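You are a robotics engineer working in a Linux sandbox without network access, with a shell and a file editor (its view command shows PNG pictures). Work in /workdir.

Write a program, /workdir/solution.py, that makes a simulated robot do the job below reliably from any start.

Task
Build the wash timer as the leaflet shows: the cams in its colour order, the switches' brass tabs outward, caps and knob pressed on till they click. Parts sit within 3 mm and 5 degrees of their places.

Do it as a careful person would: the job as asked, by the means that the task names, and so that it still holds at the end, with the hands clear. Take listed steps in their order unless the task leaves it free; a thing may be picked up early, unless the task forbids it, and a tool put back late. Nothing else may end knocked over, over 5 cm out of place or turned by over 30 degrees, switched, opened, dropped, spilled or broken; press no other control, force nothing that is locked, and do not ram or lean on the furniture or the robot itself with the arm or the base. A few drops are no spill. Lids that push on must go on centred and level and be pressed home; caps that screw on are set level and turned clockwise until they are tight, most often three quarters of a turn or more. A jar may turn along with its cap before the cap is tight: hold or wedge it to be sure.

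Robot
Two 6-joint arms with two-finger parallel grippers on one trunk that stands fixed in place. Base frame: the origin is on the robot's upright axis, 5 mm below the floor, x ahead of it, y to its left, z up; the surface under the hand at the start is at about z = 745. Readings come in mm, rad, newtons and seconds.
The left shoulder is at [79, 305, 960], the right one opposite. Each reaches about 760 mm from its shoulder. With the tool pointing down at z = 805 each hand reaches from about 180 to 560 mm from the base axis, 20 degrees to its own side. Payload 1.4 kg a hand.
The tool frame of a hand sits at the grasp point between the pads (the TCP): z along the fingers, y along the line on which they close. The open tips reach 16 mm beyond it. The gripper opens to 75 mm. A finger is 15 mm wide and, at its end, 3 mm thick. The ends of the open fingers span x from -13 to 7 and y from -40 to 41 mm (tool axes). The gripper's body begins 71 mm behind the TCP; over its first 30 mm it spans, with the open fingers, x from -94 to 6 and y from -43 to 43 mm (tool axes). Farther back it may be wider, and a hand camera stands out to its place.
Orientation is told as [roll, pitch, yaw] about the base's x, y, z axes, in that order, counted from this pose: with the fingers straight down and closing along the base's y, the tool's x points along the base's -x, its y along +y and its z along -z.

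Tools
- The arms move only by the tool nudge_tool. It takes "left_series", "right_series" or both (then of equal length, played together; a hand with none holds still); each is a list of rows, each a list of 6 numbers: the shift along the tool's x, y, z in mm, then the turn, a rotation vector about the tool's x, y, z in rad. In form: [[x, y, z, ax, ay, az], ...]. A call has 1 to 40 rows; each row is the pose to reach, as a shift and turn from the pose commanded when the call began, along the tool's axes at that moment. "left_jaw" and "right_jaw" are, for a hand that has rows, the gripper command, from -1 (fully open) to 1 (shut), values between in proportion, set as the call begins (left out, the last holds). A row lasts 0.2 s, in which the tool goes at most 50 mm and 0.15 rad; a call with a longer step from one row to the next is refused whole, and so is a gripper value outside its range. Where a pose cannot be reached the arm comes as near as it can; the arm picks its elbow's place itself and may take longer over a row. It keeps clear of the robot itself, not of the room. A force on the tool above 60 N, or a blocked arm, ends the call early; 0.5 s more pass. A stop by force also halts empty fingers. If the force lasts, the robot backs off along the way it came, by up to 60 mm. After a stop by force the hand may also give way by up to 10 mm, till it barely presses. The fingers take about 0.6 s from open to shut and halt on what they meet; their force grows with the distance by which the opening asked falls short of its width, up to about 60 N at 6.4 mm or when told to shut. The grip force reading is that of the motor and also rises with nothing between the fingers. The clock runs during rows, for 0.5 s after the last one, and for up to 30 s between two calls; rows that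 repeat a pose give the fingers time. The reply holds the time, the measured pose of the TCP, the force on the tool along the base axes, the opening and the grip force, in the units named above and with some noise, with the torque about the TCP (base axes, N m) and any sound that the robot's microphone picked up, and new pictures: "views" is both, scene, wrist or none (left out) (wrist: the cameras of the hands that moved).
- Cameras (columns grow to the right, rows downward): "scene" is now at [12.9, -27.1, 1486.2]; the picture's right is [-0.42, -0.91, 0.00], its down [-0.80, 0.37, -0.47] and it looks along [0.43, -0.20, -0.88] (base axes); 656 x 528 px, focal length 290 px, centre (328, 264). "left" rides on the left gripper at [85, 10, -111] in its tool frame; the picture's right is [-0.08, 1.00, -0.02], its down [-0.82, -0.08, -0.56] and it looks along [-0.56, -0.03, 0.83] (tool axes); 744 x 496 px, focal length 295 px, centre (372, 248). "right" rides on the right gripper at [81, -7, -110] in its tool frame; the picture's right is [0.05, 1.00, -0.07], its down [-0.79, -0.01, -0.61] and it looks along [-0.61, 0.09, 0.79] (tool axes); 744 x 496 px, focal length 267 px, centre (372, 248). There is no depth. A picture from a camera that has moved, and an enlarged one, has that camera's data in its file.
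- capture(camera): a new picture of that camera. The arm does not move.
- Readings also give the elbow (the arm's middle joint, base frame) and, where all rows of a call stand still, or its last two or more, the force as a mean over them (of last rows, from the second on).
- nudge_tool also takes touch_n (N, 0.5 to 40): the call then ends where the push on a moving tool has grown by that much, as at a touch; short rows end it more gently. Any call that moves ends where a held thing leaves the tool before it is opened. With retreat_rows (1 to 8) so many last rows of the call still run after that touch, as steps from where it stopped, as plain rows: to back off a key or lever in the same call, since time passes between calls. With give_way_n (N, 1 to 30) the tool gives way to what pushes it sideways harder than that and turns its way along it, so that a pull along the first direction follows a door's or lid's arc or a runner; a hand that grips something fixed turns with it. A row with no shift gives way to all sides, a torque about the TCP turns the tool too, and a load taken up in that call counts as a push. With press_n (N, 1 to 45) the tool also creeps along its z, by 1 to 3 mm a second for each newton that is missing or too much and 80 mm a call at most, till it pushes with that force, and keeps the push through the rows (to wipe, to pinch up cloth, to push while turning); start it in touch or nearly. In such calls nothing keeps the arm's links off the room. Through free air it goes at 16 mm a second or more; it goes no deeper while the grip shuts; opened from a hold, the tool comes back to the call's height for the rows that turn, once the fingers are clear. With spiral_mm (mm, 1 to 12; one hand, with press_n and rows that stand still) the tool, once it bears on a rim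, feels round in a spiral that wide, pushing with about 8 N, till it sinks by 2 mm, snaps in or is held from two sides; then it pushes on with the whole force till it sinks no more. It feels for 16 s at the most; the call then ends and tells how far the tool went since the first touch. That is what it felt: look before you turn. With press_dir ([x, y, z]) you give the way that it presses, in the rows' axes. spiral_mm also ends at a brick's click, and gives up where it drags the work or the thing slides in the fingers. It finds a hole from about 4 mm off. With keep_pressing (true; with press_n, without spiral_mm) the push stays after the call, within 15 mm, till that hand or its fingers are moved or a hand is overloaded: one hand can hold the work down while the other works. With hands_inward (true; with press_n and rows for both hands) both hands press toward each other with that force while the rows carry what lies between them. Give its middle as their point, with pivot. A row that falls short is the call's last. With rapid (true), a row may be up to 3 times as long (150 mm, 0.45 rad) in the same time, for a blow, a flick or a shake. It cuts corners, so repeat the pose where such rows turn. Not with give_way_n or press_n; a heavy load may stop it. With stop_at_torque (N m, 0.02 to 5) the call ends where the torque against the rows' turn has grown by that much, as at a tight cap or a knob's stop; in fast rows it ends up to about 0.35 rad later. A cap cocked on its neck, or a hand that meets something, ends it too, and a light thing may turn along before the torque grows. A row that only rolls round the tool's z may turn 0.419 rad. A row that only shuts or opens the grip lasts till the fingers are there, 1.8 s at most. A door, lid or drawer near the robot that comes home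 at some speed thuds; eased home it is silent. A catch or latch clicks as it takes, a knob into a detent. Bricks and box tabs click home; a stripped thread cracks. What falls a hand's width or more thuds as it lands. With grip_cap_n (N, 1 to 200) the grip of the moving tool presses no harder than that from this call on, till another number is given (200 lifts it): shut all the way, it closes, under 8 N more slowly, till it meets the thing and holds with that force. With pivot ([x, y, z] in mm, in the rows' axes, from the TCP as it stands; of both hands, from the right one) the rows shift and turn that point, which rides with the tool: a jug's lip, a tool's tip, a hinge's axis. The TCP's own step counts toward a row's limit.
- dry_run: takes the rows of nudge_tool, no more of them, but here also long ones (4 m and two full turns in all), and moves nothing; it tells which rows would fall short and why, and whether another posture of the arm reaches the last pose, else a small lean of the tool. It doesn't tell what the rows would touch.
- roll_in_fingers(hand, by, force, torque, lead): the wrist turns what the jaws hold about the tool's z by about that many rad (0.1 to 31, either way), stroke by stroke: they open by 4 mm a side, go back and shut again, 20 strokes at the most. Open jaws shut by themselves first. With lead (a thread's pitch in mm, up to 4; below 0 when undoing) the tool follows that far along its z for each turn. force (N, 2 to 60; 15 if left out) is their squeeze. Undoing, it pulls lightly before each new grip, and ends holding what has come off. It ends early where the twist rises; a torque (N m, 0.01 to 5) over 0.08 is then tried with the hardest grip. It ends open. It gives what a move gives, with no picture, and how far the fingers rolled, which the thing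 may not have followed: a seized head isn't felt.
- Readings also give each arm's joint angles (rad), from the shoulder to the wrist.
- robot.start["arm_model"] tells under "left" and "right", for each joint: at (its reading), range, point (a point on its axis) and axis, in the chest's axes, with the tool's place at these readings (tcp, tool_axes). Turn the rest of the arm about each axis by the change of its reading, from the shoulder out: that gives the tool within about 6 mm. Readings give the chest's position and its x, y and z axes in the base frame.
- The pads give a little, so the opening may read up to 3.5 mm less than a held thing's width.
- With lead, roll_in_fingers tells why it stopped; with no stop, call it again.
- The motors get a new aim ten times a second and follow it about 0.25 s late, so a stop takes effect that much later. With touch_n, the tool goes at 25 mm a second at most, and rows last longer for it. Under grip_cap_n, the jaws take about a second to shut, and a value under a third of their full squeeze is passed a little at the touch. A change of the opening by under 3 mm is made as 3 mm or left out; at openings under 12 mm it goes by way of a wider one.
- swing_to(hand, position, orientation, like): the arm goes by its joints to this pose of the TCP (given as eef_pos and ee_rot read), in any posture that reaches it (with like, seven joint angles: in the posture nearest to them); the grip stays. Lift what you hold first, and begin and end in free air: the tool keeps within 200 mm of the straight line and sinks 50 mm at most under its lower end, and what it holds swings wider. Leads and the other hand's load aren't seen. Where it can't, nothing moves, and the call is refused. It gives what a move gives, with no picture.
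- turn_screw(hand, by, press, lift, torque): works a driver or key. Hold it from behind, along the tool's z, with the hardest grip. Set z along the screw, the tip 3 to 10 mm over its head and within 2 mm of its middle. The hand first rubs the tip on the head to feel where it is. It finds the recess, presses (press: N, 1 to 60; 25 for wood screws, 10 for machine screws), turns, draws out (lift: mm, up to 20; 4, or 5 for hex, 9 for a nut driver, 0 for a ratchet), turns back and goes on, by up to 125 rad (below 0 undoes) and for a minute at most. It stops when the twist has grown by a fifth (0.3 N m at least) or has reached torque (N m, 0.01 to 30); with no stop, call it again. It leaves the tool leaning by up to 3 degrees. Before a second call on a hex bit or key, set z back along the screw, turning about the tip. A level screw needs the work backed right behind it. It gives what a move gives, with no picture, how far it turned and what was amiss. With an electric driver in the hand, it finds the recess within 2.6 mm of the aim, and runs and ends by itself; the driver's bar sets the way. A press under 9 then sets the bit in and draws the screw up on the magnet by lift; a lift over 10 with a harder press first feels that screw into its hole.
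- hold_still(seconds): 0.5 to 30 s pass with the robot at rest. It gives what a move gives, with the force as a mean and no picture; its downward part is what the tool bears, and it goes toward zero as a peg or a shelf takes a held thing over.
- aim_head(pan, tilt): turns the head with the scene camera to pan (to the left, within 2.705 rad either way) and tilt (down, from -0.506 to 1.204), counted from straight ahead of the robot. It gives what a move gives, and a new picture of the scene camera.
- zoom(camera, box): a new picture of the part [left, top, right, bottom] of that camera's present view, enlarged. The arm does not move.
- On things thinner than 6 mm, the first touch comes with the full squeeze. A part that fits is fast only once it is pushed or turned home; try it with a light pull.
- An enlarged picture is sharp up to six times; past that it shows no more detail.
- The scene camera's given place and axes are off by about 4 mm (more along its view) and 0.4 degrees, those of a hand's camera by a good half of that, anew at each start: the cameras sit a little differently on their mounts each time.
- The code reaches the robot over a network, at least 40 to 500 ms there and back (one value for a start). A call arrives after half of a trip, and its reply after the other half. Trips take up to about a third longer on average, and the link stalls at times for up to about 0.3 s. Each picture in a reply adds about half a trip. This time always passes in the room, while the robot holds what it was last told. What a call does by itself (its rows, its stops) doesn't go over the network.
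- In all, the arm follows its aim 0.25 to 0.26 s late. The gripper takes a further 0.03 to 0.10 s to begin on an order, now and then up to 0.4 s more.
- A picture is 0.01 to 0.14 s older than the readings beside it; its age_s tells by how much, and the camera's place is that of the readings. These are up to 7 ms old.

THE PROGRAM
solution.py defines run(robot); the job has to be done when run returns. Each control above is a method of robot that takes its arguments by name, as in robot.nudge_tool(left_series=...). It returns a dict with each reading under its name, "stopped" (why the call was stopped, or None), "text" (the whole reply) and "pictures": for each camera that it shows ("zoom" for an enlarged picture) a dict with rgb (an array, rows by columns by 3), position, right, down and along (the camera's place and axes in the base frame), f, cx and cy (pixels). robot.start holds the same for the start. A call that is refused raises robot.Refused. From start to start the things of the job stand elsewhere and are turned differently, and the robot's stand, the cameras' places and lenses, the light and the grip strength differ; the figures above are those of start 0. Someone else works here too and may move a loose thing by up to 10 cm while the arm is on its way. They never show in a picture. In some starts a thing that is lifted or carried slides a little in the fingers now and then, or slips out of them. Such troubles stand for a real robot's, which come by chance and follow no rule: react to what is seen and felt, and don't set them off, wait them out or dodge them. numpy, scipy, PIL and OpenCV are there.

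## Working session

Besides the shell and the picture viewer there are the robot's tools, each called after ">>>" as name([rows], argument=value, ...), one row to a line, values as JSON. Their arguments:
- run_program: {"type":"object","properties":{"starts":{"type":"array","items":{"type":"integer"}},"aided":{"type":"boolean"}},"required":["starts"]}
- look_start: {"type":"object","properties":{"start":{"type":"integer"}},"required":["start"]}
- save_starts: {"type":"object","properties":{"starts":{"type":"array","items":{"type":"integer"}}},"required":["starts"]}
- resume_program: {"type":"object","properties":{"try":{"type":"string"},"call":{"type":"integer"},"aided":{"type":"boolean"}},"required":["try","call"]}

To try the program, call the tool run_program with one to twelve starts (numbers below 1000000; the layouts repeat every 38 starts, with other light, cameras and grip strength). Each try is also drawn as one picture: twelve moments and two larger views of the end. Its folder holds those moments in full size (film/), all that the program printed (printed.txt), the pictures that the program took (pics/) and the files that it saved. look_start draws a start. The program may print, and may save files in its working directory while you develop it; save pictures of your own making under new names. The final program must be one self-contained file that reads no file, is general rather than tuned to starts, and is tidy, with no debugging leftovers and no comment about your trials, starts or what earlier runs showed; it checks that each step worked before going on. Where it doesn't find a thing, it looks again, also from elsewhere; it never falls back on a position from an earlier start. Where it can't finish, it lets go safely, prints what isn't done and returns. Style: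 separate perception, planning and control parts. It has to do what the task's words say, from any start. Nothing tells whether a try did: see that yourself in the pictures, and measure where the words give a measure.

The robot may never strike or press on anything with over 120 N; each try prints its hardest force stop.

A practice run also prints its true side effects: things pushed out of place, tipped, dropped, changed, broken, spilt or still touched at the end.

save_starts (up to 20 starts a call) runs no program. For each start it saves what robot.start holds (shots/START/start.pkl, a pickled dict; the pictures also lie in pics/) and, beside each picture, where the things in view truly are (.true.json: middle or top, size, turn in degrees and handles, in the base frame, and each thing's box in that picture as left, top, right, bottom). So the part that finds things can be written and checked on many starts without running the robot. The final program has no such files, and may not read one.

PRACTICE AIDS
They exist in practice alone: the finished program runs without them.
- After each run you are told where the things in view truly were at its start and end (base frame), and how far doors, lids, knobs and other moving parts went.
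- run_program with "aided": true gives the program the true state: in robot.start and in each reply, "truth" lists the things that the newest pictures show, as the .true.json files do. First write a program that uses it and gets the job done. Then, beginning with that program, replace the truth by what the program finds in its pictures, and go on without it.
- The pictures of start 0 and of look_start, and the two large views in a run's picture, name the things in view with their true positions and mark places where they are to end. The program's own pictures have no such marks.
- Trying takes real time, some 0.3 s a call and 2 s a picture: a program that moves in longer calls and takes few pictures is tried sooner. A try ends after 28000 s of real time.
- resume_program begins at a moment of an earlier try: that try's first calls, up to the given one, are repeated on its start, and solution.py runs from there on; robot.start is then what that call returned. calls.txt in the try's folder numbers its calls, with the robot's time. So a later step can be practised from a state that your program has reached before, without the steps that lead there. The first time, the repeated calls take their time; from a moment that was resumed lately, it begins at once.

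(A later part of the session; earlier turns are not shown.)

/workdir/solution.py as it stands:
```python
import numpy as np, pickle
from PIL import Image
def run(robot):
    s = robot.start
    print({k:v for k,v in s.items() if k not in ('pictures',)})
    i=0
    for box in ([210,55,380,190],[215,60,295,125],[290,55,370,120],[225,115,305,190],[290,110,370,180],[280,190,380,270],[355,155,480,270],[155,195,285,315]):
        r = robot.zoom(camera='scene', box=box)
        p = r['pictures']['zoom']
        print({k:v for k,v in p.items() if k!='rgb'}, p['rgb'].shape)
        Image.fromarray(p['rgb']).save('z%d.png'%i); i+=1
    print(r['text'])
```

```bash
cd /workdir && mkdir -p dev tmp && cat > dev/ov.py <<'EOF'
import pickle, json, numpy as np
from PIL import Image
ims=[]
for s in range(20):
    d=pickle.load(open(f'shots/{s}/start.pkl','rb'))
    t=json.load(open(f'shots/{s}/pics/000_scene.true.json'))['things']
    print(s, 'head',d['head pan, tilt'],'L',d['left_eef_pos'],'R',d['right_eef_pos'], 'chest', d['chest position'], [ (k,round(p['f']),p['rgb'].shape) for k,p in d['pictures'].items()])
    print('   ', '; '.join(f"{x['name'][:9]} {int(x['centre'][0])},{int(x['centre'][1])},{int(x['foot_top_z'][0])} y{int(x['yaw'])}"+(f" T{x['tilt']}" if x['tilt'] else '') for x in t))
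    print('   ', set((x['name'],tuple(x['size'])) for x in t if 'cam' not in x['name'] or 'red' in x['name']))
    ims.append(d['pictures']['scene']['rgb'])
for k in range(0,20,6):
    sub=ims[k:k+6]
    while len(sub)<6: sub.append(np.zeros_like(ims[0]))
    sub=[x[:400] for x in sub]
    Image.fromarray(np.vstack([np.hstack(sub[i*3:i*3+3]) for i in range(2)])).save(f'tmp/ov{k//6}.png')
EOF
python3 dev/ov.py
```

```text
0 head [-0.431, 1.082] L [307.2, 374.2, 975.8] R [181.5, -523.9, 974.9] chest [-0.0, 0.0, 960.1] [('scene', 290, (528, 656, 3)), ('right', 267, (496, 744, 3)), ('left', 295, (496, 744, 3))]
    timer gea 458,-226,745 y47; ratchet w 677,88,749 y178; red cam 613,57,749 y32; switch bl 403,-457,749 y124; white cam 446,233,745 y111; switch bl 248,-575,745 y-176; blue cam 506,147,749 y-30; switch bl 363,-586,749 y-62; yellow ca 469,-23,749 y-53; switch bl 502,-497,749 y80; green cam 689,169,745 y-102; switch bl 303,-426,745 y70; orange ca 398,42,745 y108; switch bl 436,-536,749 y166; pillar 493,-420,749 y-87; pillar 461,-432,749 y164
    {('timer gearbox', (210.0, 100.0, 124.0)), ('pillar', (16.0, 16.0, 58.0)), ('ratchet wheel', (50.0, 50.0, 8.0)), ('switch block', (32.0, 44.0, 8.0)), ('red cam', (44.0, 44.0, 8.0))}
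1 head [-0.555, 1.107] L [316.7, 345.8, 975.3] R [273.8, -286.3, 1013.3] chest [-0.2, -0.0, 960.1] [('scene', 250, (528, 656, 3)), ('right', 273, (496, 744, 3)), ('left', 298, (496, 744, 3))]
    timer gea 401,-236,746 y-12; ratchet w 439,-83,750 y-43; red cam 445,-4,750 y62; switch bl 189,-617,746 y-22; white cam 361,-70,750 y-151; switch bl 305,-602,750 y-42; blue cam 290,9,746 y15; switch bl 309,-504,750 y-74; yellow ca 567,-19,750 y-115; switch bl 362,-545,750 y33; green cam 451,175,746 y-74; switch bl 204,-488,746 y147; orange ca 507,17,750 y131; switch bl 376,-610,750 y-56; pillar 439,-485,750 y171; pillar 358,-478,750 y-83
    {('timer gearbox', (210.0, 100.0, 124.0)), ('pillar', (16.0, 16.0, 58.0)), ('ratchet wheel', (50.0, 50.0, 8.0)), ('switch block', (32.0, 44.0, 8.0)), ('red cam', (44.0, 44.0, 8.0))}
2 head [-0.215, 1.079] L [312.6, 123.5, 968.3] R [240.5, -489.4, 966.8] chest [-0.2, 0.0, 959.9] [('scene', 254, (528, 656, 3)), ('right', 275, (496, 744, 3)), ('left', 320, (496, 744, 3))]
    timer gea 379,-160,737 y-13; ratchet w 383,107,741 y-29; red cam 287,140,737 y-72; switch bl 288,-478,737 y20; white cam 556,151,741 y166; switch bl 294,-343,737 y58; blue cam 502,330,737 y36; switch bl 462,-340,741 y-81; yellow ca 368,241,741 y-51; switch bl 396,-367,741 y4; green cam 577,251,741 y153; switch bl 447,-393,741 y106; orange ca 408,332,737 y101; switch bl 424,-470,741 y-160; pillar 502,-317,741 y50; pillar 420,-303,741 y80
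    {('timer gearbox', (210.0, 100.0, 124.0)), ('pillar', (16.0, 16.0, 58.0)), ('ratchet wheel', (50.0, 50.0, 8.0)), ('switch block', (32.0, 44.0, 8.0)), ('red cam', (44.0, 44.0, 8.0))}
3 head [-0.23, 1.063] L [263.1, 59.5, 1007.3] R [225.4, -505.3, 1016.4] chest [0.0, 0.1, 960.0] [('scene', 259, (528, 656, 3)), ('right', 290, (496, 744, 3)), ('left', 300, (496, 744, 3))]
    timer gea 408,-123,734 y104; ratchet w 474,49,738 y96; red cam 550,156,738 y-58; switch bl 386,-540,734 y44; white cam 281,143,734 y59; switch bl 463,-478,738 y-134; blue cam 338,297,734 y-51; switch bl 521,-388,738 y148; yellow ca 368,64,738 y44; switch bl 367,-439,734 y-151; green cam 265,275,734 y114; switch bl 546,-447,738 y100; orange ca 428,136,738 y-153; switch bl 536,-513,738 y-85; pillar 551,-311,738 y-1; pillar 484,-311,738 y-40
    {('timer gearbox', (210.0, 100.0, 124.0)), ('pillar', (16.0, 16.0, 58.0)), ('ratchet wheel', (50.0, 50.0, 8.0)), ('switch block', (32.0, 44.0, 8.0)), ('red cam', (44.0, 44.0, 8.0))}
4 head [0.031, 1.082] L [261.7, 463.6, 968.2] R [307.7, -118.6, 970.0] chest [-0.0, 0.1, 959.9] [('scene', 275, (528, 656, 3)), ('right', 330, (496, 744, 3)), ('left', 268, (496, 744, 3))]
    timer gea 520,-23,738 y-62; ratchet w 566,187,742 y-176; red cam 606,274,742 y32; switch bl 383,-274,742 y-44; white cam 679,181,742 y-31; switch bl 305,-229,738 y3; blue cam 713,302,742 y-149; switch bl 352,-384,742 y-45; yellow ca 508,205,742 y90; switch bl 466,-287,742 y-115; green cam 423,271,738 y-94; switch bl 433,-332,742 y-153; orange ca 575,369,742 y-54; switch bl 422,-408,742 y-156; pillar 445,-204,742 y-159; bridge pl 565,-318,742 y77
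    {('timer gearbox', (210.0, 100.0, 124.0)), ('pillar', (16.0, 16.0, 58.0)), ('ratchet wheel', (50.0, 50.0, 8.0)), ('bridge plate', (204.0, 34.0, 8.0)), ('switch block', (32.0, 44.0, 8.0)), ('red cam', (44.0, 44.0, 8.0))}
5 head [-0.003, 0.965] L [306.7, 126.8, 996.8] R [255.5, -468.2, 972.6] chest [-0.1, 0.0, 960.1] [('scene', 313, (528, 656, 3)), ('right', 288, (496, 744, 3)), ('left', 270, (496, 744, 3))]
    timer gea 538,-38,742 y-77; ratchet w 398,250,746 y-55; red cam 306,230,742 y-32; switch bl 506,-300,746 y108; white cam 395,376,742 y-147; switch bl 545,-359,746 y-29; blue cam 544,327,746 y-9; switch bl 442,-416,742 y177; yellow ca 406,154,746 y-174; switch bl 433,-336,742 y159; green cam 476,235,746 y124; switch bl 682,-368,746 y-177; orange ca 473,150,746 y37; switch bl 579,-281,746 y163; pillar 626,-238,746 y-50; pillar 577,-225,746 y-111
    {('timer gearbox', (210.0, 100.0, 124.0)), ('pillar', (16.0, 16.0, 58.0)), ('ratchet wheel', (50.0, 50.0, 8.0)), ('switch block', (32.0, 44.0, 8.0)), ('red cam', (44.0, 44.0, 8.0))}
6 head [-0.319, 0.958] L [290.1, 417.4, 978.0] R [224.4, -501.8, 977.5] chest [0.0, -0.1, 960.2] [('scene', 268, (528, 656, 3)), ('right', 327, (496, 744, 3)), ('left', 322, (496, 744, 3))]
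    timer gea 485,-183,748 y-74; ratchet w 441,156,752 y30; red cam 514,175,752 y-101; switch bl 339,-417,748 y114; white cam 349,148,748 y-162; switch bl 462,-499,752 y-173; blue cam 603,280,748 y-56; switch bl 356,-537,748 y-163; yellow ca 613,127,752 y-174; switch bl 524,-426,752 y131; green cam 437,27,752 y-79; switch bl 528,-495,752 y82; orange ca 471,265,748 y87; switch bl 474,-559,752 y141; pillar 529,-360,752 y-142; pillar 472,-365,752 y-123
    {('timer gearbox', (210.0, 100.0, 124.0)), ('pillar', (16.0, 16.0, 58.0)), ('ratchet wheel', (50.0, 50.0, 8.0)), ('switch block', (32.0, 44.0, 8.0)), ('red cam', (44.0, 44.0, 8.0))}
7 head [-0.005, 0.869] L [252.4, 104.4, 1014.6] R [245.3, -479.0, 978.8] chest [0.1, 0.0, 960.0] [('scene', 268, (528, 656, 3)), ('right', 292, (496, 744, 3)), ('left', 311, (496, 744, 3))]
    timer gea 491,-61,749 y-141; ratchet w 555,190,753 y167; red cam 457,180,753 y-48; switch bl 443,-373,753 y45; white cam 313,200,749 y-90; switch bl 469,-428,753 y37; blue cam 299,271,749 y-73; switch bl 535,-386,753 y-175; yellow ca 384,113,753 y86; switch bl 501,-340,753 y110; green cam 475,122,753 y127; switch bl 384,-441,749 y149; orange ca 578,260,753 y-97; switch bl 549,-460,753 y13; pillar 550,-252,753 y84; pillar 487,-277,753 y144
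    {('timer gearbox', (210.0, 100.0, 124.0)), ('pillar', (16.0, 16.0, 58.0)), ('ratchet wheel', (50.0, 50.0, 8.0)), ('switch block', (32.0, 44.0, 8.0)), ('red cam', (44.0, 44.0, 8.0))}
8 head [-0.173, 0.99] L [315.3, 114.8, 976.3] R [250.7, -479.9, 973.6] chest [-0.0, -0.0, 960.0] [('scene', 320, (528, 656, 3)), ('right', 298, (496, 744, 3)), ('left', 308, (496, 744, 3))]
    timer gea 555,-96,745 y-18; ratchet w 568,125,749 y106; switch bl 481,-360,749 y-141; white cam 477,127,749 y50; switch bl 471,-479,749 y-172; blue cam 487,296,749 y-163; switch bl 395,-339,745 y71; yellow ca 566,192,749 y-161; switch bl 546,-356,749 y-116; green cam 666,281,749 y-9; switch bl 543,-426,749 y-150; orange ca 556,363,745 y-87; switch bl 390,-471,745 y-65; pillar 561,-282,749 y123; pillar 521,-309,749 y-41; bridge pl 666,-378,749 y95
    {('timer gearbox', (210.0, 100.0, 124.0)), ('pillar', (16.0, 16.0, 58.0)), ('ratchet wheel', (50.0, 50.0, 8.0)), ('bridge plate', (204.0, 34.0, 8.0)), ('switch block', (32.0, 44.0, 8.0))}
9 head [-0.122, 1.173] L [289.9, 416.4, 973.4] R [225.1, -503.3, 975.0] chest [-0.1, 0.1, 960.1] [('scene', 300, (528, 656, 3)), ('right', 276, (496, 744, 3)), ('left', 310, (496, 744, 3))]
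    timer gea 426,-125,745 y165; ratchet w 470,215,749 y16; red cam 495,323,745 y-12; switch bl 361,-376,745 y63; white cam 312,293,745 y74; switch bl 452,-384,749 y-174; blue cam 525,153,749 y-160; switch bl 365,-446,745 y105; yellow ca 446,146,749 y-26; switch bl 542,-378,749 y-158; green cam 302,132,745 y-33; switch bl 543,-436,749 y179; orange ca 394,38,749 y-54; switch bl 548,-497,749 y-133; pillar 548,-293,749 y-11; pillar 517,-311,749 y26
    {('timer gearbox', (210.0, 100.0, 124.0)), ('pillar', (16.0, 16.0, 58.0)), ('ratchet wheel', (50.0, 50.0, 8.0)), ('switch block', (32.0, 44.0, 8.0)), ('red cam', (44.0, 44.0, 8.0))}
10 head [0.049, 1.037] L [302.1, 138.6, 968.0] R [260.7, -462.2, 992.7] chest [0.3, 0.0, 960.1] [('scene', 262, (528, 656, 3)), ('right', 293, (496, 744, 3)), ('left', 322, (496, 744, 3))]
    timer gea 454,-30,736 y44; ratchet w 440,326,740 y139; red cam 574,260,740 y51; switch bl 441,-315,736 y98; white cam 439,392,736 y48; switch bl 539,-304,740 y-168; blue cam 505,237,740 y-171; switch bl 574,-429,740 y-30; yellow ca 500,163,740 y-4; switch bl 589,-294,740 y-79; green cam 270,299,736 y-138; switch bl 607,-354,740 y120; orange ca 320,171,736 y17; switch bl 458,-379,736 y-169; pillar 608,-214,740 y7; pillar 565,-259,740 y171
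    {('timer gearbox', (210.0, 100.0, 124.0)), ('pillar', (16.0, 16.0, 58.0)), ('ratchet wheel', (50.0, 50.0, 8.0)), ('switch block', (32.0, 44.0, 8.0)), ('red cam', (44.0, 44.0, 8.0))}
11 head [0.091, 1.066] L [289.1, 271.7, 986.0] R [296.7, -409.7, 959.9] chest [-0.2, -0.0, 960.1] [('scene', 269, (528, 656, 3)), ('right', 308, (496, 744, 3)), ('left', 334, (496, 744, 3))]
    timer gea 476,58,731 y114; ratchet w 480,396,735 y-106; red cam 436,278,735 y113; switch bl 471,-185,735 y43; white cam 493,535,731 y149; switch bl 486,-254,735 y-126; blue cam 300,484,731 y3; switch bl 372,-210,731 y-32; yellow ca 567,366,735 y47; switch bl 528,-164,735 y113; switch bl 582,-231,735 y65; orange ca 320,325,731 y-85; switch bl 548,-290,735 y45; pillar 587,-116,735 y102; pillar 502,-119,735 y-151; bridge pl 659,-181,735 y98
    {('timer gearbox', (210.0, 100.0, 124.0)), ('pillar', (16.0, 16.0, 58.0)), ('ratchet wheel', (50.0, 50.0, 8.0)), ('bridge plate', (204.0, 34.0, 8.0)), ('switch block', (32.0, 44.0, 8.0)), ('red cam', (44.0, 44.0, 8.0))}
12 head [0.283, 1.03] L [325.6, 326.6, 970.7] R [302.3, -391.2, 990.8] chest [0.0, 0.2, 959.9] [('scene', 301, (528, 656, 3)), ('right', 266, (496, 744, 3)), ('left', 280, (496, 744, 3))]
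    timer gea 479,179,739 y133; ratchet w 528,328,743 y-94; red cam 683,476,743 y124; switch bl 380,-51,743 y-82; white cam 634,391,743 y177; switch bl 376,-129,743 y-44; blue cam 400,438,739 y-11; switch bl 370,-219,743 y76; yellow ca 462,374,743 y-69; switch bl 458,-98,743 y120; switch bl 423,-169,743 y-60; orange ca 514,465,743 y99; switch bl 493,-164,743 y157; pillar 484,-46,743 y-133; pillar 459,-24,743 y100; bridge pl 548,-156,743 y82
    {('timer gearbox', (210.0, 100.0, 124.0)), ('pillar', (16.0, 16.0, 58.0)), ('ratchet wheel', (50.0, 50.0, 8.0)), ('bridge plate', (204.0, 34.0, 8.0)), ('switch block', (32.0, 44.0, 8.0)), ('red cam', (44.0, 44.0, 8.0))}
13 head [-0.243, 1.044] L [266.0, 49.8, 995.6] R [360.2, -289.2, 965.0] chest [-0.1, 0.1, 960.0] [('scene', 336, (528, 656, 3)), ('right', 324, (496, 744, 3)), ('left', 317, (496, 744, 3))]
    timer gea 377,-135,733 y175; ratchet w 414,159,737 y52; red cam 554,112,737 y35; switch bl 508,-535,737 y177; white cam 365,52,737 y114; switch bl 400,-385,737 y-19; blue cam 313,86,733 y-91; switch bl 302,-449,733 y-78; yellow ca 449,58,737 y-23; switch bl 458,-376,737 y93; green cam 487,302,733 y61; switch bl 374,-521,737 y-17; orange ca 566,218,737 y-136; switch bl 293,-529,733 y-33; pillar 514,-371,737 y78; pillar 477,-314,737 y3
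    {('timer gearbox', (210.0, 100.0, 124.0)), ('pillar', (16.0, 16.0, 58.0)), ('ratchet wheel', (50.0, 50.0, 8.0)), ('switch block', (32.0, 44.0, 8.0)), ('red cam', (44.0, 44.0, 8.0))}
14 head [0.002, 0.887] L [306.4, 129.1, 974.3] R [268.9, -456.4, 971.0] chest [0.0, 0.0, 960.0] [('scene', 270, (528, 656, 3)), ('right', 334, (496, 744, 3)), ('left', 297, (496, 744, 3))]
    timer gea 488,-28,742 y-150; ratchet w 505,367,746 y-30; red cam 538,187,746 y-44; switch bl 553,-257,746 y114; white cam 347,224,742 y-53; switch bl 581,-306,746 y114; blue cam 529,453,742 y163; switch bl 475,-397,742 y-110; yellow ca 452,163,746 y53; switch bl 574,-377,746 y36; green cam 316,297,742 y138; switch bl 661,-297,746 y-155; orange ca 370,409,742 y-117; switch bl 451,-275,742 y-33; pillar 638,-206,746 y-124; pillar 579,-177,746 y41
    {('timer gearbox', (210.0, 100.0, 124.0)), ('pillar', (16.0, 16.0, 58.0)), ('ratchet wheel', (50.0, 50.0, 8.0)), ('switch block', (32.0, 44.0, 8.0)), ('red cam', (44.0, 44.0, 8.0))}
15 head [-0.017, 1.143] L [249.1, 478.5, 964.2] R [275.8, -448.1, 989.3] chest [0.0, 0.0, 959.8] [('scene', 296, (528, 656, 3)), ('right', 330, (496, 744, 3)), ('left', 328, (496, 744, 3))]
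    timer gea 492,18,736 y-119; ratchet w 698,349,740 y-81; red cam 688,244,740 y82; switch bl 440,-218,740 y167; white cam 585,211,740 y44; switch bl 350,-221,736 y-158; blue cam 458,471,736 y-123; switch bl 348,-324,736 y176; yellow ca 488,233,740 y21; switch bl 585,-239,740 y100; green cam 577,293,740 y50; switch bl 502,-291,740 y8; orange ca 554,461,736 y-152; switch bl 477,-364,740 y159; pillar 548,-176,740 y105; pillar 512,-180,740 y38
    {('timer gearbox', (210.0, 100.0, 124.0)), ('pillar', (16.0, 16.0, 58.0)), ('ratchet wheel', (50.0, 50.0, 8.0)), ('switch block', (32.0, 44.0, 8.0)), ('red cam', (44.0, 44.0, 8.0))}
16 head [-0.284, 0.939] L [298.0, 398.3, 978.0] R [209.6, -515.9, 1004.5] chest [-0.1, 0.0, 959.9] [('scene', 265, (528, 656, 3)), ('right', 292, (496, 744, 3)), ('left', 295, (496, 744, 3))]
    timer gea 497,-149,747 y19; ratchet w 432,130,751 y-137; red cam 528,304,747 y-9; switch bl 433,-387,751 y-28; white cam 525,123,751 y168; switch bl 374,-420,747 y137; blue cam 508,215,751 y11; switch bl 445,-520,751 y28; yellow ca 432,56,751 y117; switch bl 532,-425,751 y-130; green cam 578,148,751 y11; switch bl 352,-487,747 y99; orange ca 361,96,747 y-174; switch bl 495,-511,751 y1; pillar 551,-362,751 y-122; pillar 486,-339,751 y29
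    {('timer gearbox', (210.0, 100.0, 124.0)), ('pillar', (16.0, 16.0, 58.0)), ('ratchet wheel', (50.0, 50.0, 8.0)), ('switch block', (32.0, 44.0, 8.0)), ('red cam', (44.0, 44.0, 8.0))}
17 head [-0.452, 1.098] L [301.9, 388.8, 968.4] R [196.5, -514.4, 965.3] chest [0.0, 0.0, 960.0] [('scene', 286, (528, 656, 3)), ('right', 278, (496, 744, 3)), ('left', 319, (496, 744, 3))]
    timer gea 502,-187,737 y-6; ratchet w 628,10,741 y58; red cam 641,219,737 y171; switch bl 378,-583,741 y-108; white cam 394,78,737 y-30; switch bl 352,-519,741 y-167; blue cam 549,73,741 y-87; switch bl 412,-538,741 y-22; yellow ca 655,76,741 y127; switch bl 456,-470,741 y-33; green cam 465,-14,741 y-148; switch bl 481,-541,741 y-135; orange ca 410,161,737 y131; switch bl 445,-597,741 y-103; pillar 498,-427,741 y-15; pillar 482,-392,741 y27
    {('timer gearbox', (210.0, 100.0, 124.0)), ('pillar', (16.0, 16.0, 58.0)), ('ratchet wheel', (50.0, 50.0, 8.0)), ('switch block', (32.0, 44.0, 8.0)), ('red cam', (44.0, 44.0, 8.0))}
18 head [-0.215, 1.079] L [270.5, 42.5, 983.5] R [224.8, -493.5, 1019.4] chest [-0.1, 0.1, 959.9] [('scene', 245, (528, 656, 3)), ('right', 315, (496, 744, 3)), ('left', 278, (496, 744, 3))]
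    timer gea 453,-145,750 y-55; ratchet w 467,218,754 y-159; red cam 257,248,750 y-39; switch bl 595,-463,754 y-13; white cam 358,298,750 y-85; switch bl 367,-387,750 y78; blue cam 284,124,750 y-131; switch bl 457,-353,754 y-34; yellow ca 465,86,754 y-1; switch bl 543,-367,754 y-68; green cam 384,47,754 y-175; switch bl 524,-438,754 y-94; orange ca 351,155,754 y-32; switch bl 528,-501,754 y143; pillar 580,-318,754 y-71; pillar 496,-308,754 y23
    {('timer gearbox', (210.0, 100.0, 124.0)), ('pillar', (16.0, 16.0, 58.0)), ('ratchet wheel', (50.0, 50.0, 8.0)), ('switch block', (32.0, 44.0, 8.0)), ('red cam', (44.0, 44.0, 8.0))}
19 head [-0.356, 0.991] L [310.5, 366.1, 972.6] R [174.6, -527.3, 973.4] chest [-0.0, 0.0, 960.0] [('scene', 267, (528, 656, 3)), ('right', 276, (496, 744, 3)), ('left', 291, (496, 744, 3))]
    timer gea 424,-240,745 y14; ratchet w 516,22,749 y76; red cam 506,95,749 y-68; switch bl 228,-622,745 y-145; white cam 524,177,745 y-117; switch bl 339,-544,749 y-103; blue cam 348,122,745 y-173; switch bl 309,-628,749 y-175; yellow ca 435,-51,749 y68; switch bl 234,-522,745 y-42; green cam 598,61,749 y154; switch bl 408,-503,749 y-118; orange ca 592,-10,749 y109; switch bl 396,-610,749 y-55; pillar 453,-437,749 y158; pillar 419,-429,749 y39
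    {('timer gearbox', (210.0, 100.0, 124.0)), ('pillar', (16.0, 16.0, 58.0)), ('ratchet wheel', (50.0, 50.0, 8.0)), ('switch block', (32.0, 44.0, 8.0)), ('red cam', (44.0, 44.0, 8.0))}
```

View /workdir/tmp/ov0.png

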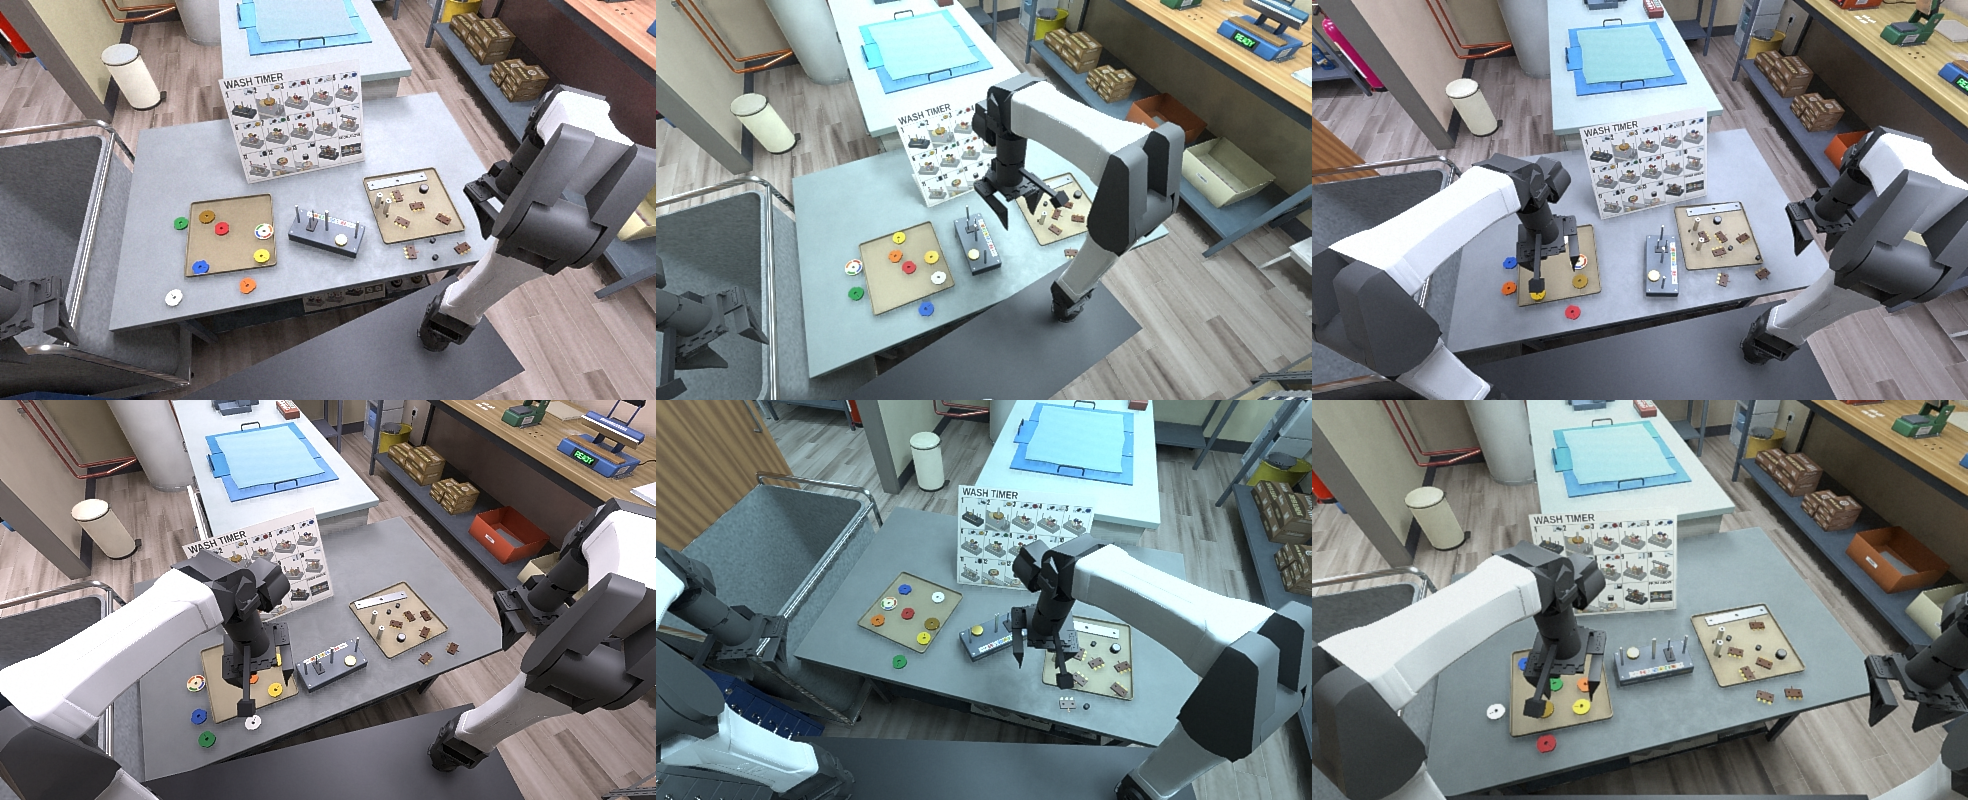

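View /workdir/tmp/ov1.png

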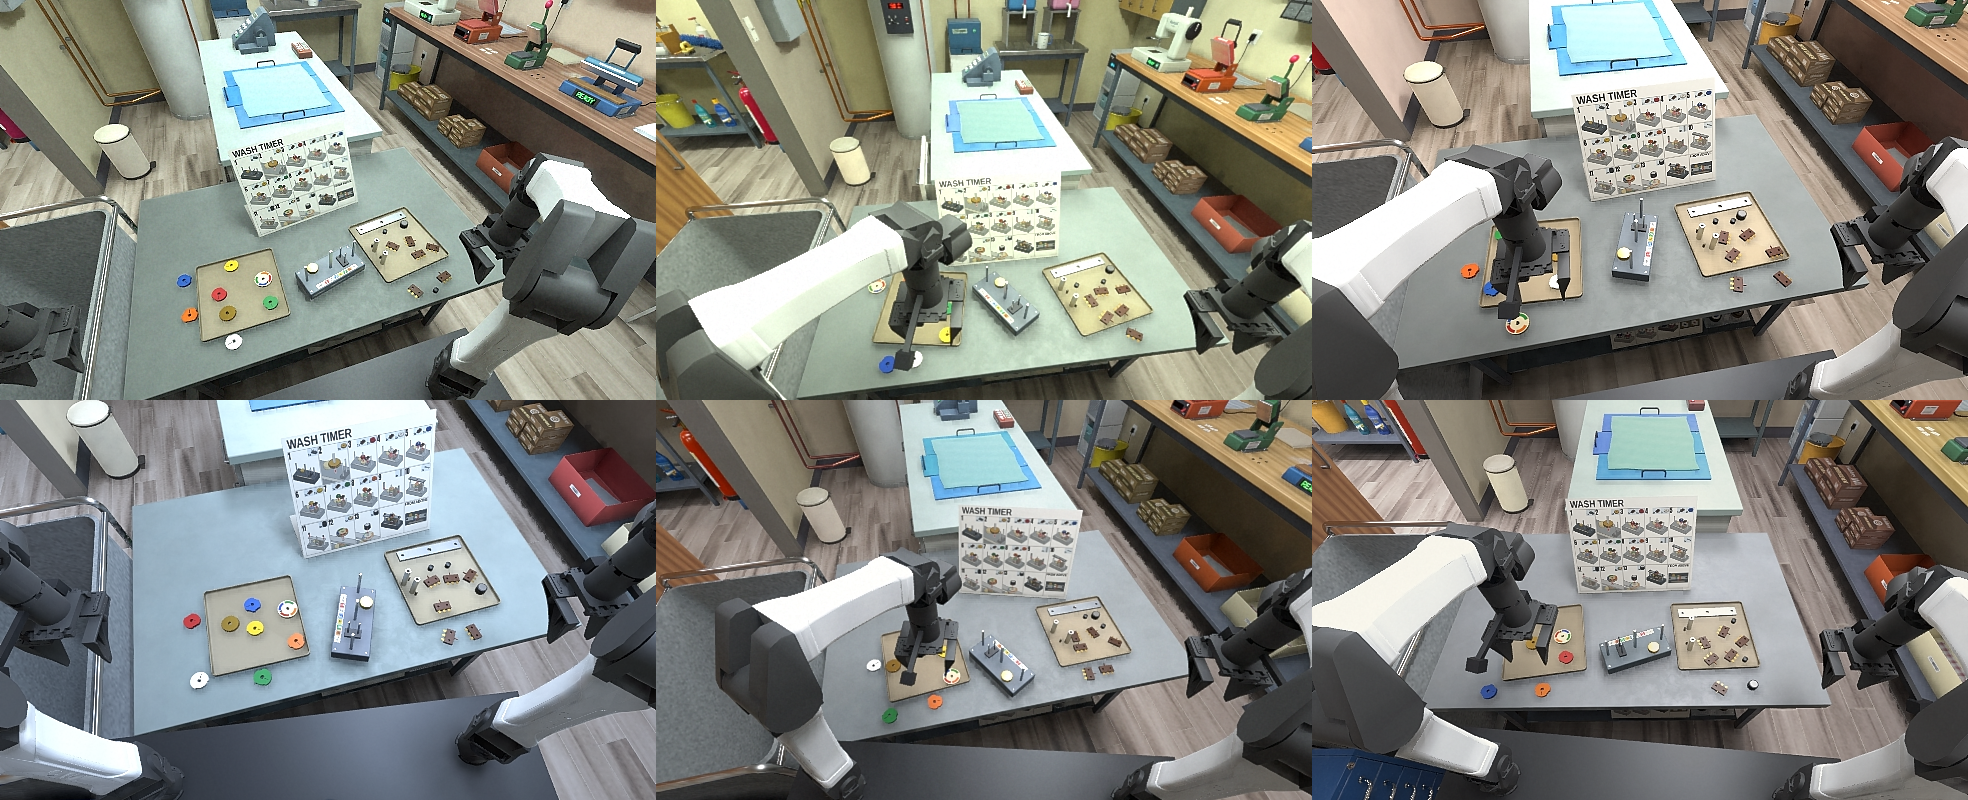

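View /workdir/runs/002_start0/film.png

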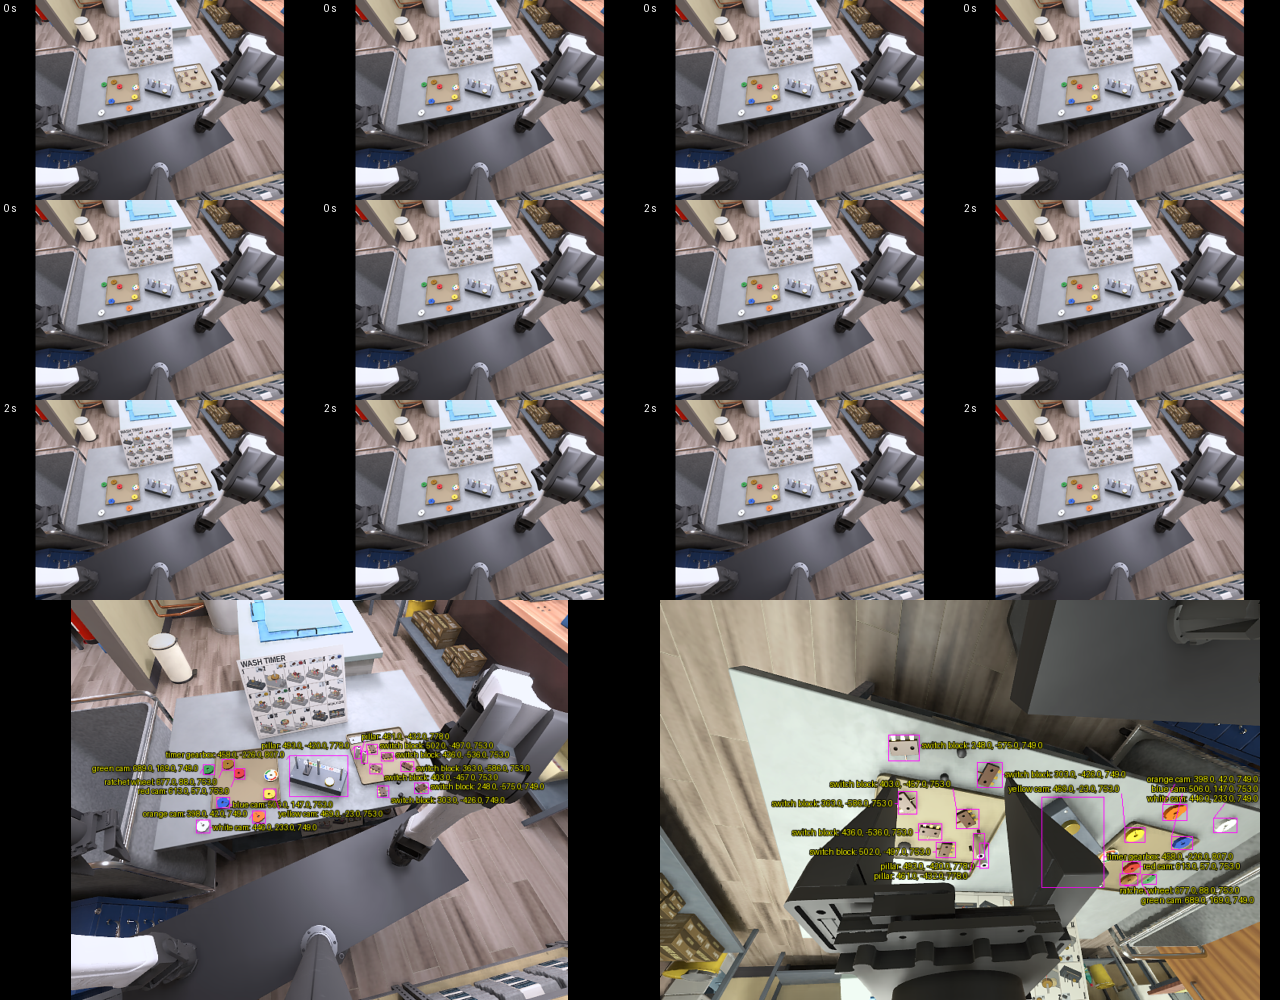

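```bash
cd /workdir && cat > dev/k0.py <<'EOF'
import pickle, numpy as np
from scipy.spatial.transform import Rotation as Rot
np.set_printoptions(precision=3,suppress=True,linewidth=160)
for s in (0,1,5):
  d=pickle.load(open(f'shots/{s}/start.pkl','rb'))
  for h in ('left','right'):
    m=d['arm_model'][h]
    P=np.array(m['point']);A=np.array(m['axis']);at=np.array(m['at'])
    tcp=np.array(m['tcp']);T=np.array(m['tool_axes']).T
    q=np.array([0,0,0,0,0,np.pi/2,0]); dq=q-at
    for i in range(7):
        if i==2: continue
        R=Rot.from_rotvec(A[i]/np.linalg.norm(A[i])*dq[i]).as_matrix()
        for j in range(i+1,7):
            P[j]=P[i]+R@(P[j]-P[i]);A[j]=R@A[j]
        tcp=P[i]+R@(tcp-P[i]);T=R@T
    if s==0: print(s,h);print(np.hstack([P,A]));print(tcp);print(T)
    else: print(s,h,tcp)
    r=d[h+'_ee_rot']; R=Rot.from_euler('xyz',r).as_matrix()@np.diag([-1,1,-1])
    p=d['pictures'][h]
    print('cam in tool',R.T@(p['position']-np.array(d[h+'_eef_pos'])), R.T@p['along'],R.T@p['right'], np.abs(R-np.array(m['tool_axes']).T).max())
for s in range(20):
  d=pickle.load(open(f'shots/{s}/start.pkl','rb'))
  o=[]
  for h in ('left','right'):
    r=d[h+'_ee_rot']; R=Rot.from_euler('xyz',r).as_matrix()@np.diag([-1,1,-1])
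    p=d['pictures'][h]
    o+=[np.round(R.T@(p['position']-np.array(d[h+'_eef_pos']))), R.T@p['along']]
  print(s,*o,d['pictures']['scene']['position'])
EOF
python3 dev/k0.py; which gcc g++ cc clang; python3 --version; pip list 2>/dev/null | head -40; free -g
```

```text
0 left
[[ 60.    300.    -40.9     0.      0.     -1.   ]
 [ 80.009 299.995   0.     -0.      1.      0.   ]
 [ 80.009 299.995   0.      0.      0.      0.   ]
 [ 79.985 299.975 263.99   -0.      1.      0.   ]
 [ 19.998 299.935 509.035  -0.      1.      0.   ]
 [-19.467 299.974 583.053  -1.     -0.      0.   ]
 [ 19.997 299.986 618.365  -0.      0.     -1.   ]]
[ 64.064 299.959 749.361]
[[ 1. -0.  0.]
 [ 0.  1. -0.]
 [-0. -0.  1.]]
cam in tool [  85.759    9.818 -110.154] [-0.56  -0.028  0.828] [-0.079  0.997 -0.02 ] 0.0004962562508978308
0 right
[[  60.    -300.     -40.9      0.       0.       1.   ]
 [  80.    -299.986   -0.       0.       1.       0.   ]
 [  80.    -299.986   -0.       0.       0.       0.   ]
 [  80.    -299.961  263.997    0.       1.      -0.   ]
 [  19.965 -299.978  509.021    0.       1.       0.   ]
 [ -19.472 -299.969  583.079    1.      -0.      -0.   ]
 [  19.991 -300.037  618.325    0.       0.       1.   ]]
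[  63.944 -299.959  749.319]
[[ 1.  0.  0.]
 [-0.  1.  0.]
 [ 0. -0.  1.]]
cam in tool [  83.068   -5.857 -110.655] [-0.609  0.085  0.788] [ 0.048  0.996 -0.071] 0.0002010139731822378
1 left [ 63.843 299.962 749.245]
cam in tool [  86.116    7.09  -109.598] [-0.658 -0.101  0.746] [-0.096  0.994  0.05 ] 0.0009278350231456843
1 right [  64.158 -300.017  749.349]
cam in tool [  85.897   -1.669 -106.072] [-0.618  0.076  0.782] [ 0.095  0.995 -0.022] 0.0009999986666669332
5 left [ 63.929 299.997 749.308]
cam in tool [  84.011    9.025 -106.816] [-0.657 -0.023  0.753] [-0.123  0.989 -0.077] 0.0011024538807846308
5 right [  63.958 -299.993  749.25 ]
cam in tool [  81.136   -1.393 -107.181] [-0.607  0.103  0.788] [ 0.085  0.994 -0.065] 0.0005310420642473043
0 [  86.   10. -110.] [-0.56  -0.028  0.828] [  83.   -6. -111.] [-0.609  0.085  0.788] [  12.9  -27.1 1486.2]
1 [  86.    7. -110.] [-0.658 -0.101  0.746] [  86.   -2. -106.] [-0.618  0.076  0.782] [   7.7  -33.2 1484.6]
2 [  87.    7. -109.] [-0.62  -0.108  0.777] [  86.   -4. -112.] [-0.608  0.102  0.788] [  17.6  -13.9 1486.3]
3 [  82.   13. -110.] [-0.541 -0.027  0.84 ] [  83.   -4. -108.] [-0.548  0.062  0.834] [  18.5  -15.2 1487.4]
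4 [  84.    7. -109.] [-0.601 -0.024  0.799] [  83.   -9. -109.] [-0.672  0.06   0.738] [  18.9    2.1 1486.2]
5 [  84.    9. -107.] [-0.657 -0.023  0.753] [  81.   -1. -107.] [-0.607  0.103  0.788] [  26.4   -0.3 1494.2]
6 [  86.   13. -109.] [-0.652 -0.047  0.757] [  87.   -6. -109.] [-0.647  0.021  0.762] [  23.2  -22.9 1494.7]
7 [  83.    5. -108.] [-0.628 -0.005  0.778] [  87.   -3. -108.] [-0.625  0.018  0.78 ] [  32.    -0.4 1501.5]
8 [  84.    5. -109.] [-0.669 -0.099  0.737] [  87.   -3. -109.] [-0.63   0.025  0.776] [  24.   -12.2 1492.5]
9 [  82.   12. -110.] [-0.635 -0.108  0.765] [  88.  -13. -110.] [-0.637  0.074  0.768] [  12.    -7.1 1480.6]
10 [  86.   11. -107.] [-0.65  -0.097  0.753] [  89.   -9. -112.] [-0.587  0.06   0.807] [  21.9    3.3 1489.1]
11 [  86.    7. -107.] [-0.555 -0.046  0.831] [  85.   -9. -111.] [-0.548  0.034  0.836] [  19.7    5.9 1487.2]
12 [  86.   10. -108.] [-0.629  0.004  0.777] [  86.  -10. -108.] [-0.572  0.027  0.82 ] [  19.7   19.1 1489.7]
13 [  78.    1. -107.] [-0.548 -0.006  0.836] [  85.  -10. -108.] [-0.575  0.008  0.818] [  19.5  -16.2 1488.7]
14 [  84.   12. -108.] [-0.66  -0.044  0.75 ] [  85.   -3. -110.] [-0.591  0.074  0.803] [  31.1    0.1 1500.1]
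15 [  82.   10. -106.] [-0.668 -0.062  0.742] [  86.   -7. -107.] [-0.654  0.13   0.746] [  14.5   -1.1 1482.3]
16 [  84.   12. -110.] [-0.632 -0.065  0.772] [  86.   -2. -106.] [-0.678  0.027  0.734] [  25.1  -20.8 1496.2]
17 [  85.    8. -110.] [-0.618 -0.115  0.778] [  88.  -11. -111.] [-0.608  0.027  0.794] [  11.4  -27.8 1485.2]
18 [  77.   10. -106.] [-0.628 -0.03   0.777] [  87.  -11. -112.] [-0.584  0.062  0.809] [  17.7  -13.9 1486.5]
19 [  83.   10. -107.] [-0.609 -0.08   0.789] [  87.  -12. -107.] [-0.662  0.013  0.75 ] [  20.5  -24.7 1492.4]
Python 3.13.15
               total        used        free      shared  buff/cache   available
Mem:               3           0           3           0           0           3
Swap:              0           0           0which: no gcc in (/usr/local/sbin:/usr/local/bin:/usr/sbin:/usr/bin:/sbin:/bin)
which: no g++ in (/usr/local/sbin:/usr/local/bin:/usr/sbin:/usr/bin:/sbin:/bin)
which: no cc in (/usr/local/sbin:/usr/local/bin:/usr/sbin:/usr/bin:/sbin:/bin)
which: no clang in (/usr/local/sbin:/usr/local/bin:/usr/sbin:/usr/bin:/sbin:/bin)
```

```bash
cd /workdir && cat > dev/base0.py <<'EOF'
import numpy as np, pickle, time
from scipy.spatial.transform import Rotation as Rot
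np.set_printoptions(precision=2,suppress=True,linewidth=160)
FLIP=np.diag([-1.,1,-1])
LO=np.array([-2.58309,-1.53589,0.03491,-1.53589,0.03491,-2.05949]);HI=np.array([3.01942,2.05949,3.05433,1.53589,3.10669,2.05949])
def rx(a): c,s=np.cos(a),np.sin(a); return np.array([[1,0,0],[0,c,-s],[0,s,c]])
def ry(a): c,s=np.cos(a),np.sin(a); return np.array([[c,0,s],[0,1,0],[-s,0,c]])
def rz(a): c,s=np.cos(a),np.sin(a); return np.array([[c,-s,0],[s,c,0],[0,0,1]])
def mk(R,p):
    T=np.eye(4);T[:3,:3]=R;T[:3,3]=p;return T
def inv(T): return mk(T[:3,:3].T,-T[:3,:3].T@T[:3,3])
def rv(R): return Rot.from_matrix(R).as_rotvec()
def rm(v): return Rot.from_rotvec(v).as_matrix()
SG={'left':-1,'right':1}
def fk(h,q):
    s=SG[h];R=rz(s*q[0]);p=np.array([60,-300*s,960.])+R@[20,0,0]
    R=R@ry(q[1]);p=p+R@[0,0,264];R=R@ry(q[2]);p=p+R@[-60,0,245];R=R@ry(q[3]);p=p+R@[0,0,74]
    R=R@rx(s*(q[4]-np.pi/2))@rz(s*q[5]);return mk(R,p+R@[44,0,166.3])
def ik(h,T):
    s=SG[h];R=T[:3,:3];w=T[:3,3]-R@[44,0,166.3]-[60,-300*s,960]
    a=np.arctan2(w[1],w[0]);M=rz(-a)@R
    pitch=np.arctan2(M[0,2],M[2,2])%(2*np.pi);M=ry(-pitch)@M
    b=np.arctan2(-M[1,2],M[2,2]);M=rx(-b)@M;c=np.arctan2(M[1,0],M[0,0])
    r=np.hypot(w[0],w[1])-20-74*np.sin(pitch);z=w[2]-74*np.cos(pitch)
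    L=np.hypot(60,245);off=np.arctan2(60,245);ce=(r*r+z*z-264**2-L*L)/(2*264*L)
    if abs(ce)>1: return None
    e=np.arccos(ce);q2=np.arctan2(r,z)-np.arctan2(L*np.sin(e),264+L*np.cos(e))
    q=np.array([s*a,q2,e+off,pitch-q2-e-off,s*b+np.pi/2,s*c])
    return q
def ok(q): return q is not None and (q>LO).all() and (q<HI).all()
def down(p,yaw=0,tilt=0): return mk(rz(yaw)@ry(-tilt)@FLIP,p)
def rpose(r,h): return mk(Rot.from_euler('xyz',r[h+'_ee_rot']).as_matrix()@FLIP,r[h+'_eef_pos'])
def rq(r,h): return np.delete(np.array(r[h+'_joint angles']),2)
LOG=[]
class Bot:
    def __init__(s,robot):
        s.robot=robot;s.r=robot.start;s.cmd={h:rpose(s.r,h) for h in SG};s.n=0
    def call(s,name,**k):
        t=time.time();r=getattr(s.robot,name)(**k);s.n+=1
        if 'left_eef_pos' in r: s.r=r
        e={a:b for a,b in r.items() if a!='pictures'}
        e['pictures']={c:{a:b for a,b in p.items() if a!='rgb'} for c,p in r.get('pictures',{}).items()}
        LOG.append(dict(n=s.n,name=name,args=k,reply=e,cmd=dict(s.cmd),last={a:b for a,b in s.r.items() if a not in('pictures','text')},wall=time.time()-t))
        return r
    def rows(s,h,Ts,**k):
        C=inv(s.cmd[h]);rows=[]
        for T in Ts:
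            D=C@T;rows.append([float(x) for x in (*D[:3,3],*rv(D[:3,:3]))])
        s.cmd[h]=Ts[-1]
        if 'jaw' in k: k[h+'_jaw']=k.pop('jaw')
        return s.call('nudge_tool',**{h+'_series':rows},**k)
    def line(s,h,T,step=40,astep=.13,hold=0,**k):
        A=s.cmd[h];w=rv(T[:3,:3]@A[:3,:3].T);d=T[:3,3]-A[:3,3]
        n=int(max(1,np.ceil(np.linalg.norm(d)/step),np.ceil(np.linalg.norm(w)/astep)))
        return s.rows(h,[mk(rm(w*i/n)@A[:3,:3],A[:3,3]+d*i/n) for i in range(1,n+1)]+[T]*hold,**k)
    def pose(s,h): return rpose(s.r,h)
    def err(s,h):
        P=s.pose(h);C=s.cmd[h];return P[:3,3]-C[:3,3],np.degrees(rv(P[:3,:3]@C[:3,:3].T))
    def show(s,h,tag=''):
        qc=ik(h,s.cmd[h]);qr=ik(h,s.pose(h))
        print(s.n,tag,'t',s.r['time'],'pos',s.r[h+'_eef_pos'],'err',*s.err(h),'dq',None if qc is None or qr is None else np.degrees(qr-qc),'F',s.r[h+'_contact_force'],'w',s.r[h+'_gripper_width'],s.r['stopped'] or '')
    def save(s): pickle.dump(LOG,open('log.pkl','wb'))
EOF
cat > dev/e1.py <<'EOF'
def run(robot):
    b=Bot(robot);h='right'
    try:
        r=b.call('dry_run',right_series=[[0,0,0,0,0,0],[-600,0,0,0,0,0]]);print({k:v for k,v in r.items() if k!='truth'})
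        r=b.line(h,b.cmd[h]);print(r['text']);b.show(h)
        b.line(h,down([440,-226,930],0));b.show(h)
        b.line(h,b.cmd[h],hold=3);b.show(h,'hold')
        b.call('capture',camera=h)
        b.call('zoom',camera=h,box=[222,150,522,350])
        b.call('zoom',camera='scene',box=[270,150,400,270])
        for ax in range(3):
            for d in [1,1,1,1,1,1,-1,-1,-1,-1,-1,-1,-1,-1,-1,-1,-1,-1,2,2,2]:
                T=b.cmd[h].copy();T[ax,3]+=d;b.line(h,T);b.show(h,f'ax{ax} {d}')
        for p,yaw,tilt in [([458,-226,905],.8,0),([458,-226,905],1.6,0),([458,-226,905],-.8,0),([458,-226,905],-1.6,0),([400,-226,905],0,0),([400,-226,870],0,.4),([400,-300,905],0,0),([480,-150,905],0,0)]:
            if tilt: p=[360,-200,860]
            elif b.cmd[h][2,3]<900: b.line(h,down([360,-200,915],0))
            b.line(h,down(np.array(p)+[0,0,10],yaw,tilt),hold=1);b.show(h)
            b.call('capture',camera=h)
        print([(e['name'],round(e['wall'],2)) for e in LOG])
    finally: b.save()
EOF
cat dev/base0.py dev/e1.py > solution.py; python3 -c "
import solution as S, pickle
d=pickle.load(open('shots/0/start.pkl','rb'))
for h in S.SG: print(S.fk(h,S.rq(d,h))-S.rpose(d,h), S.ik(h,S.rpose(d,h))-S.rq(d,h))
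"
```

```text
[[-0.    0.    0.    0.05]
 [ 0.    0.   -0.    0.25]
 [-0.   -0.   -0.   -0.01]
 [ 0.    0.    0.    0.  ]] [0. 0. 0. 0. 0. 0.]
[[ 0.    0.    0.   -0.03]
 [ 0.   -0.    0.   -0.32]
 [-0.    0.   -0.   -0.17]
 [ 0.    0.    0.    0.  ]] [ 0. -0.  0.  0.  0.  0.]
```

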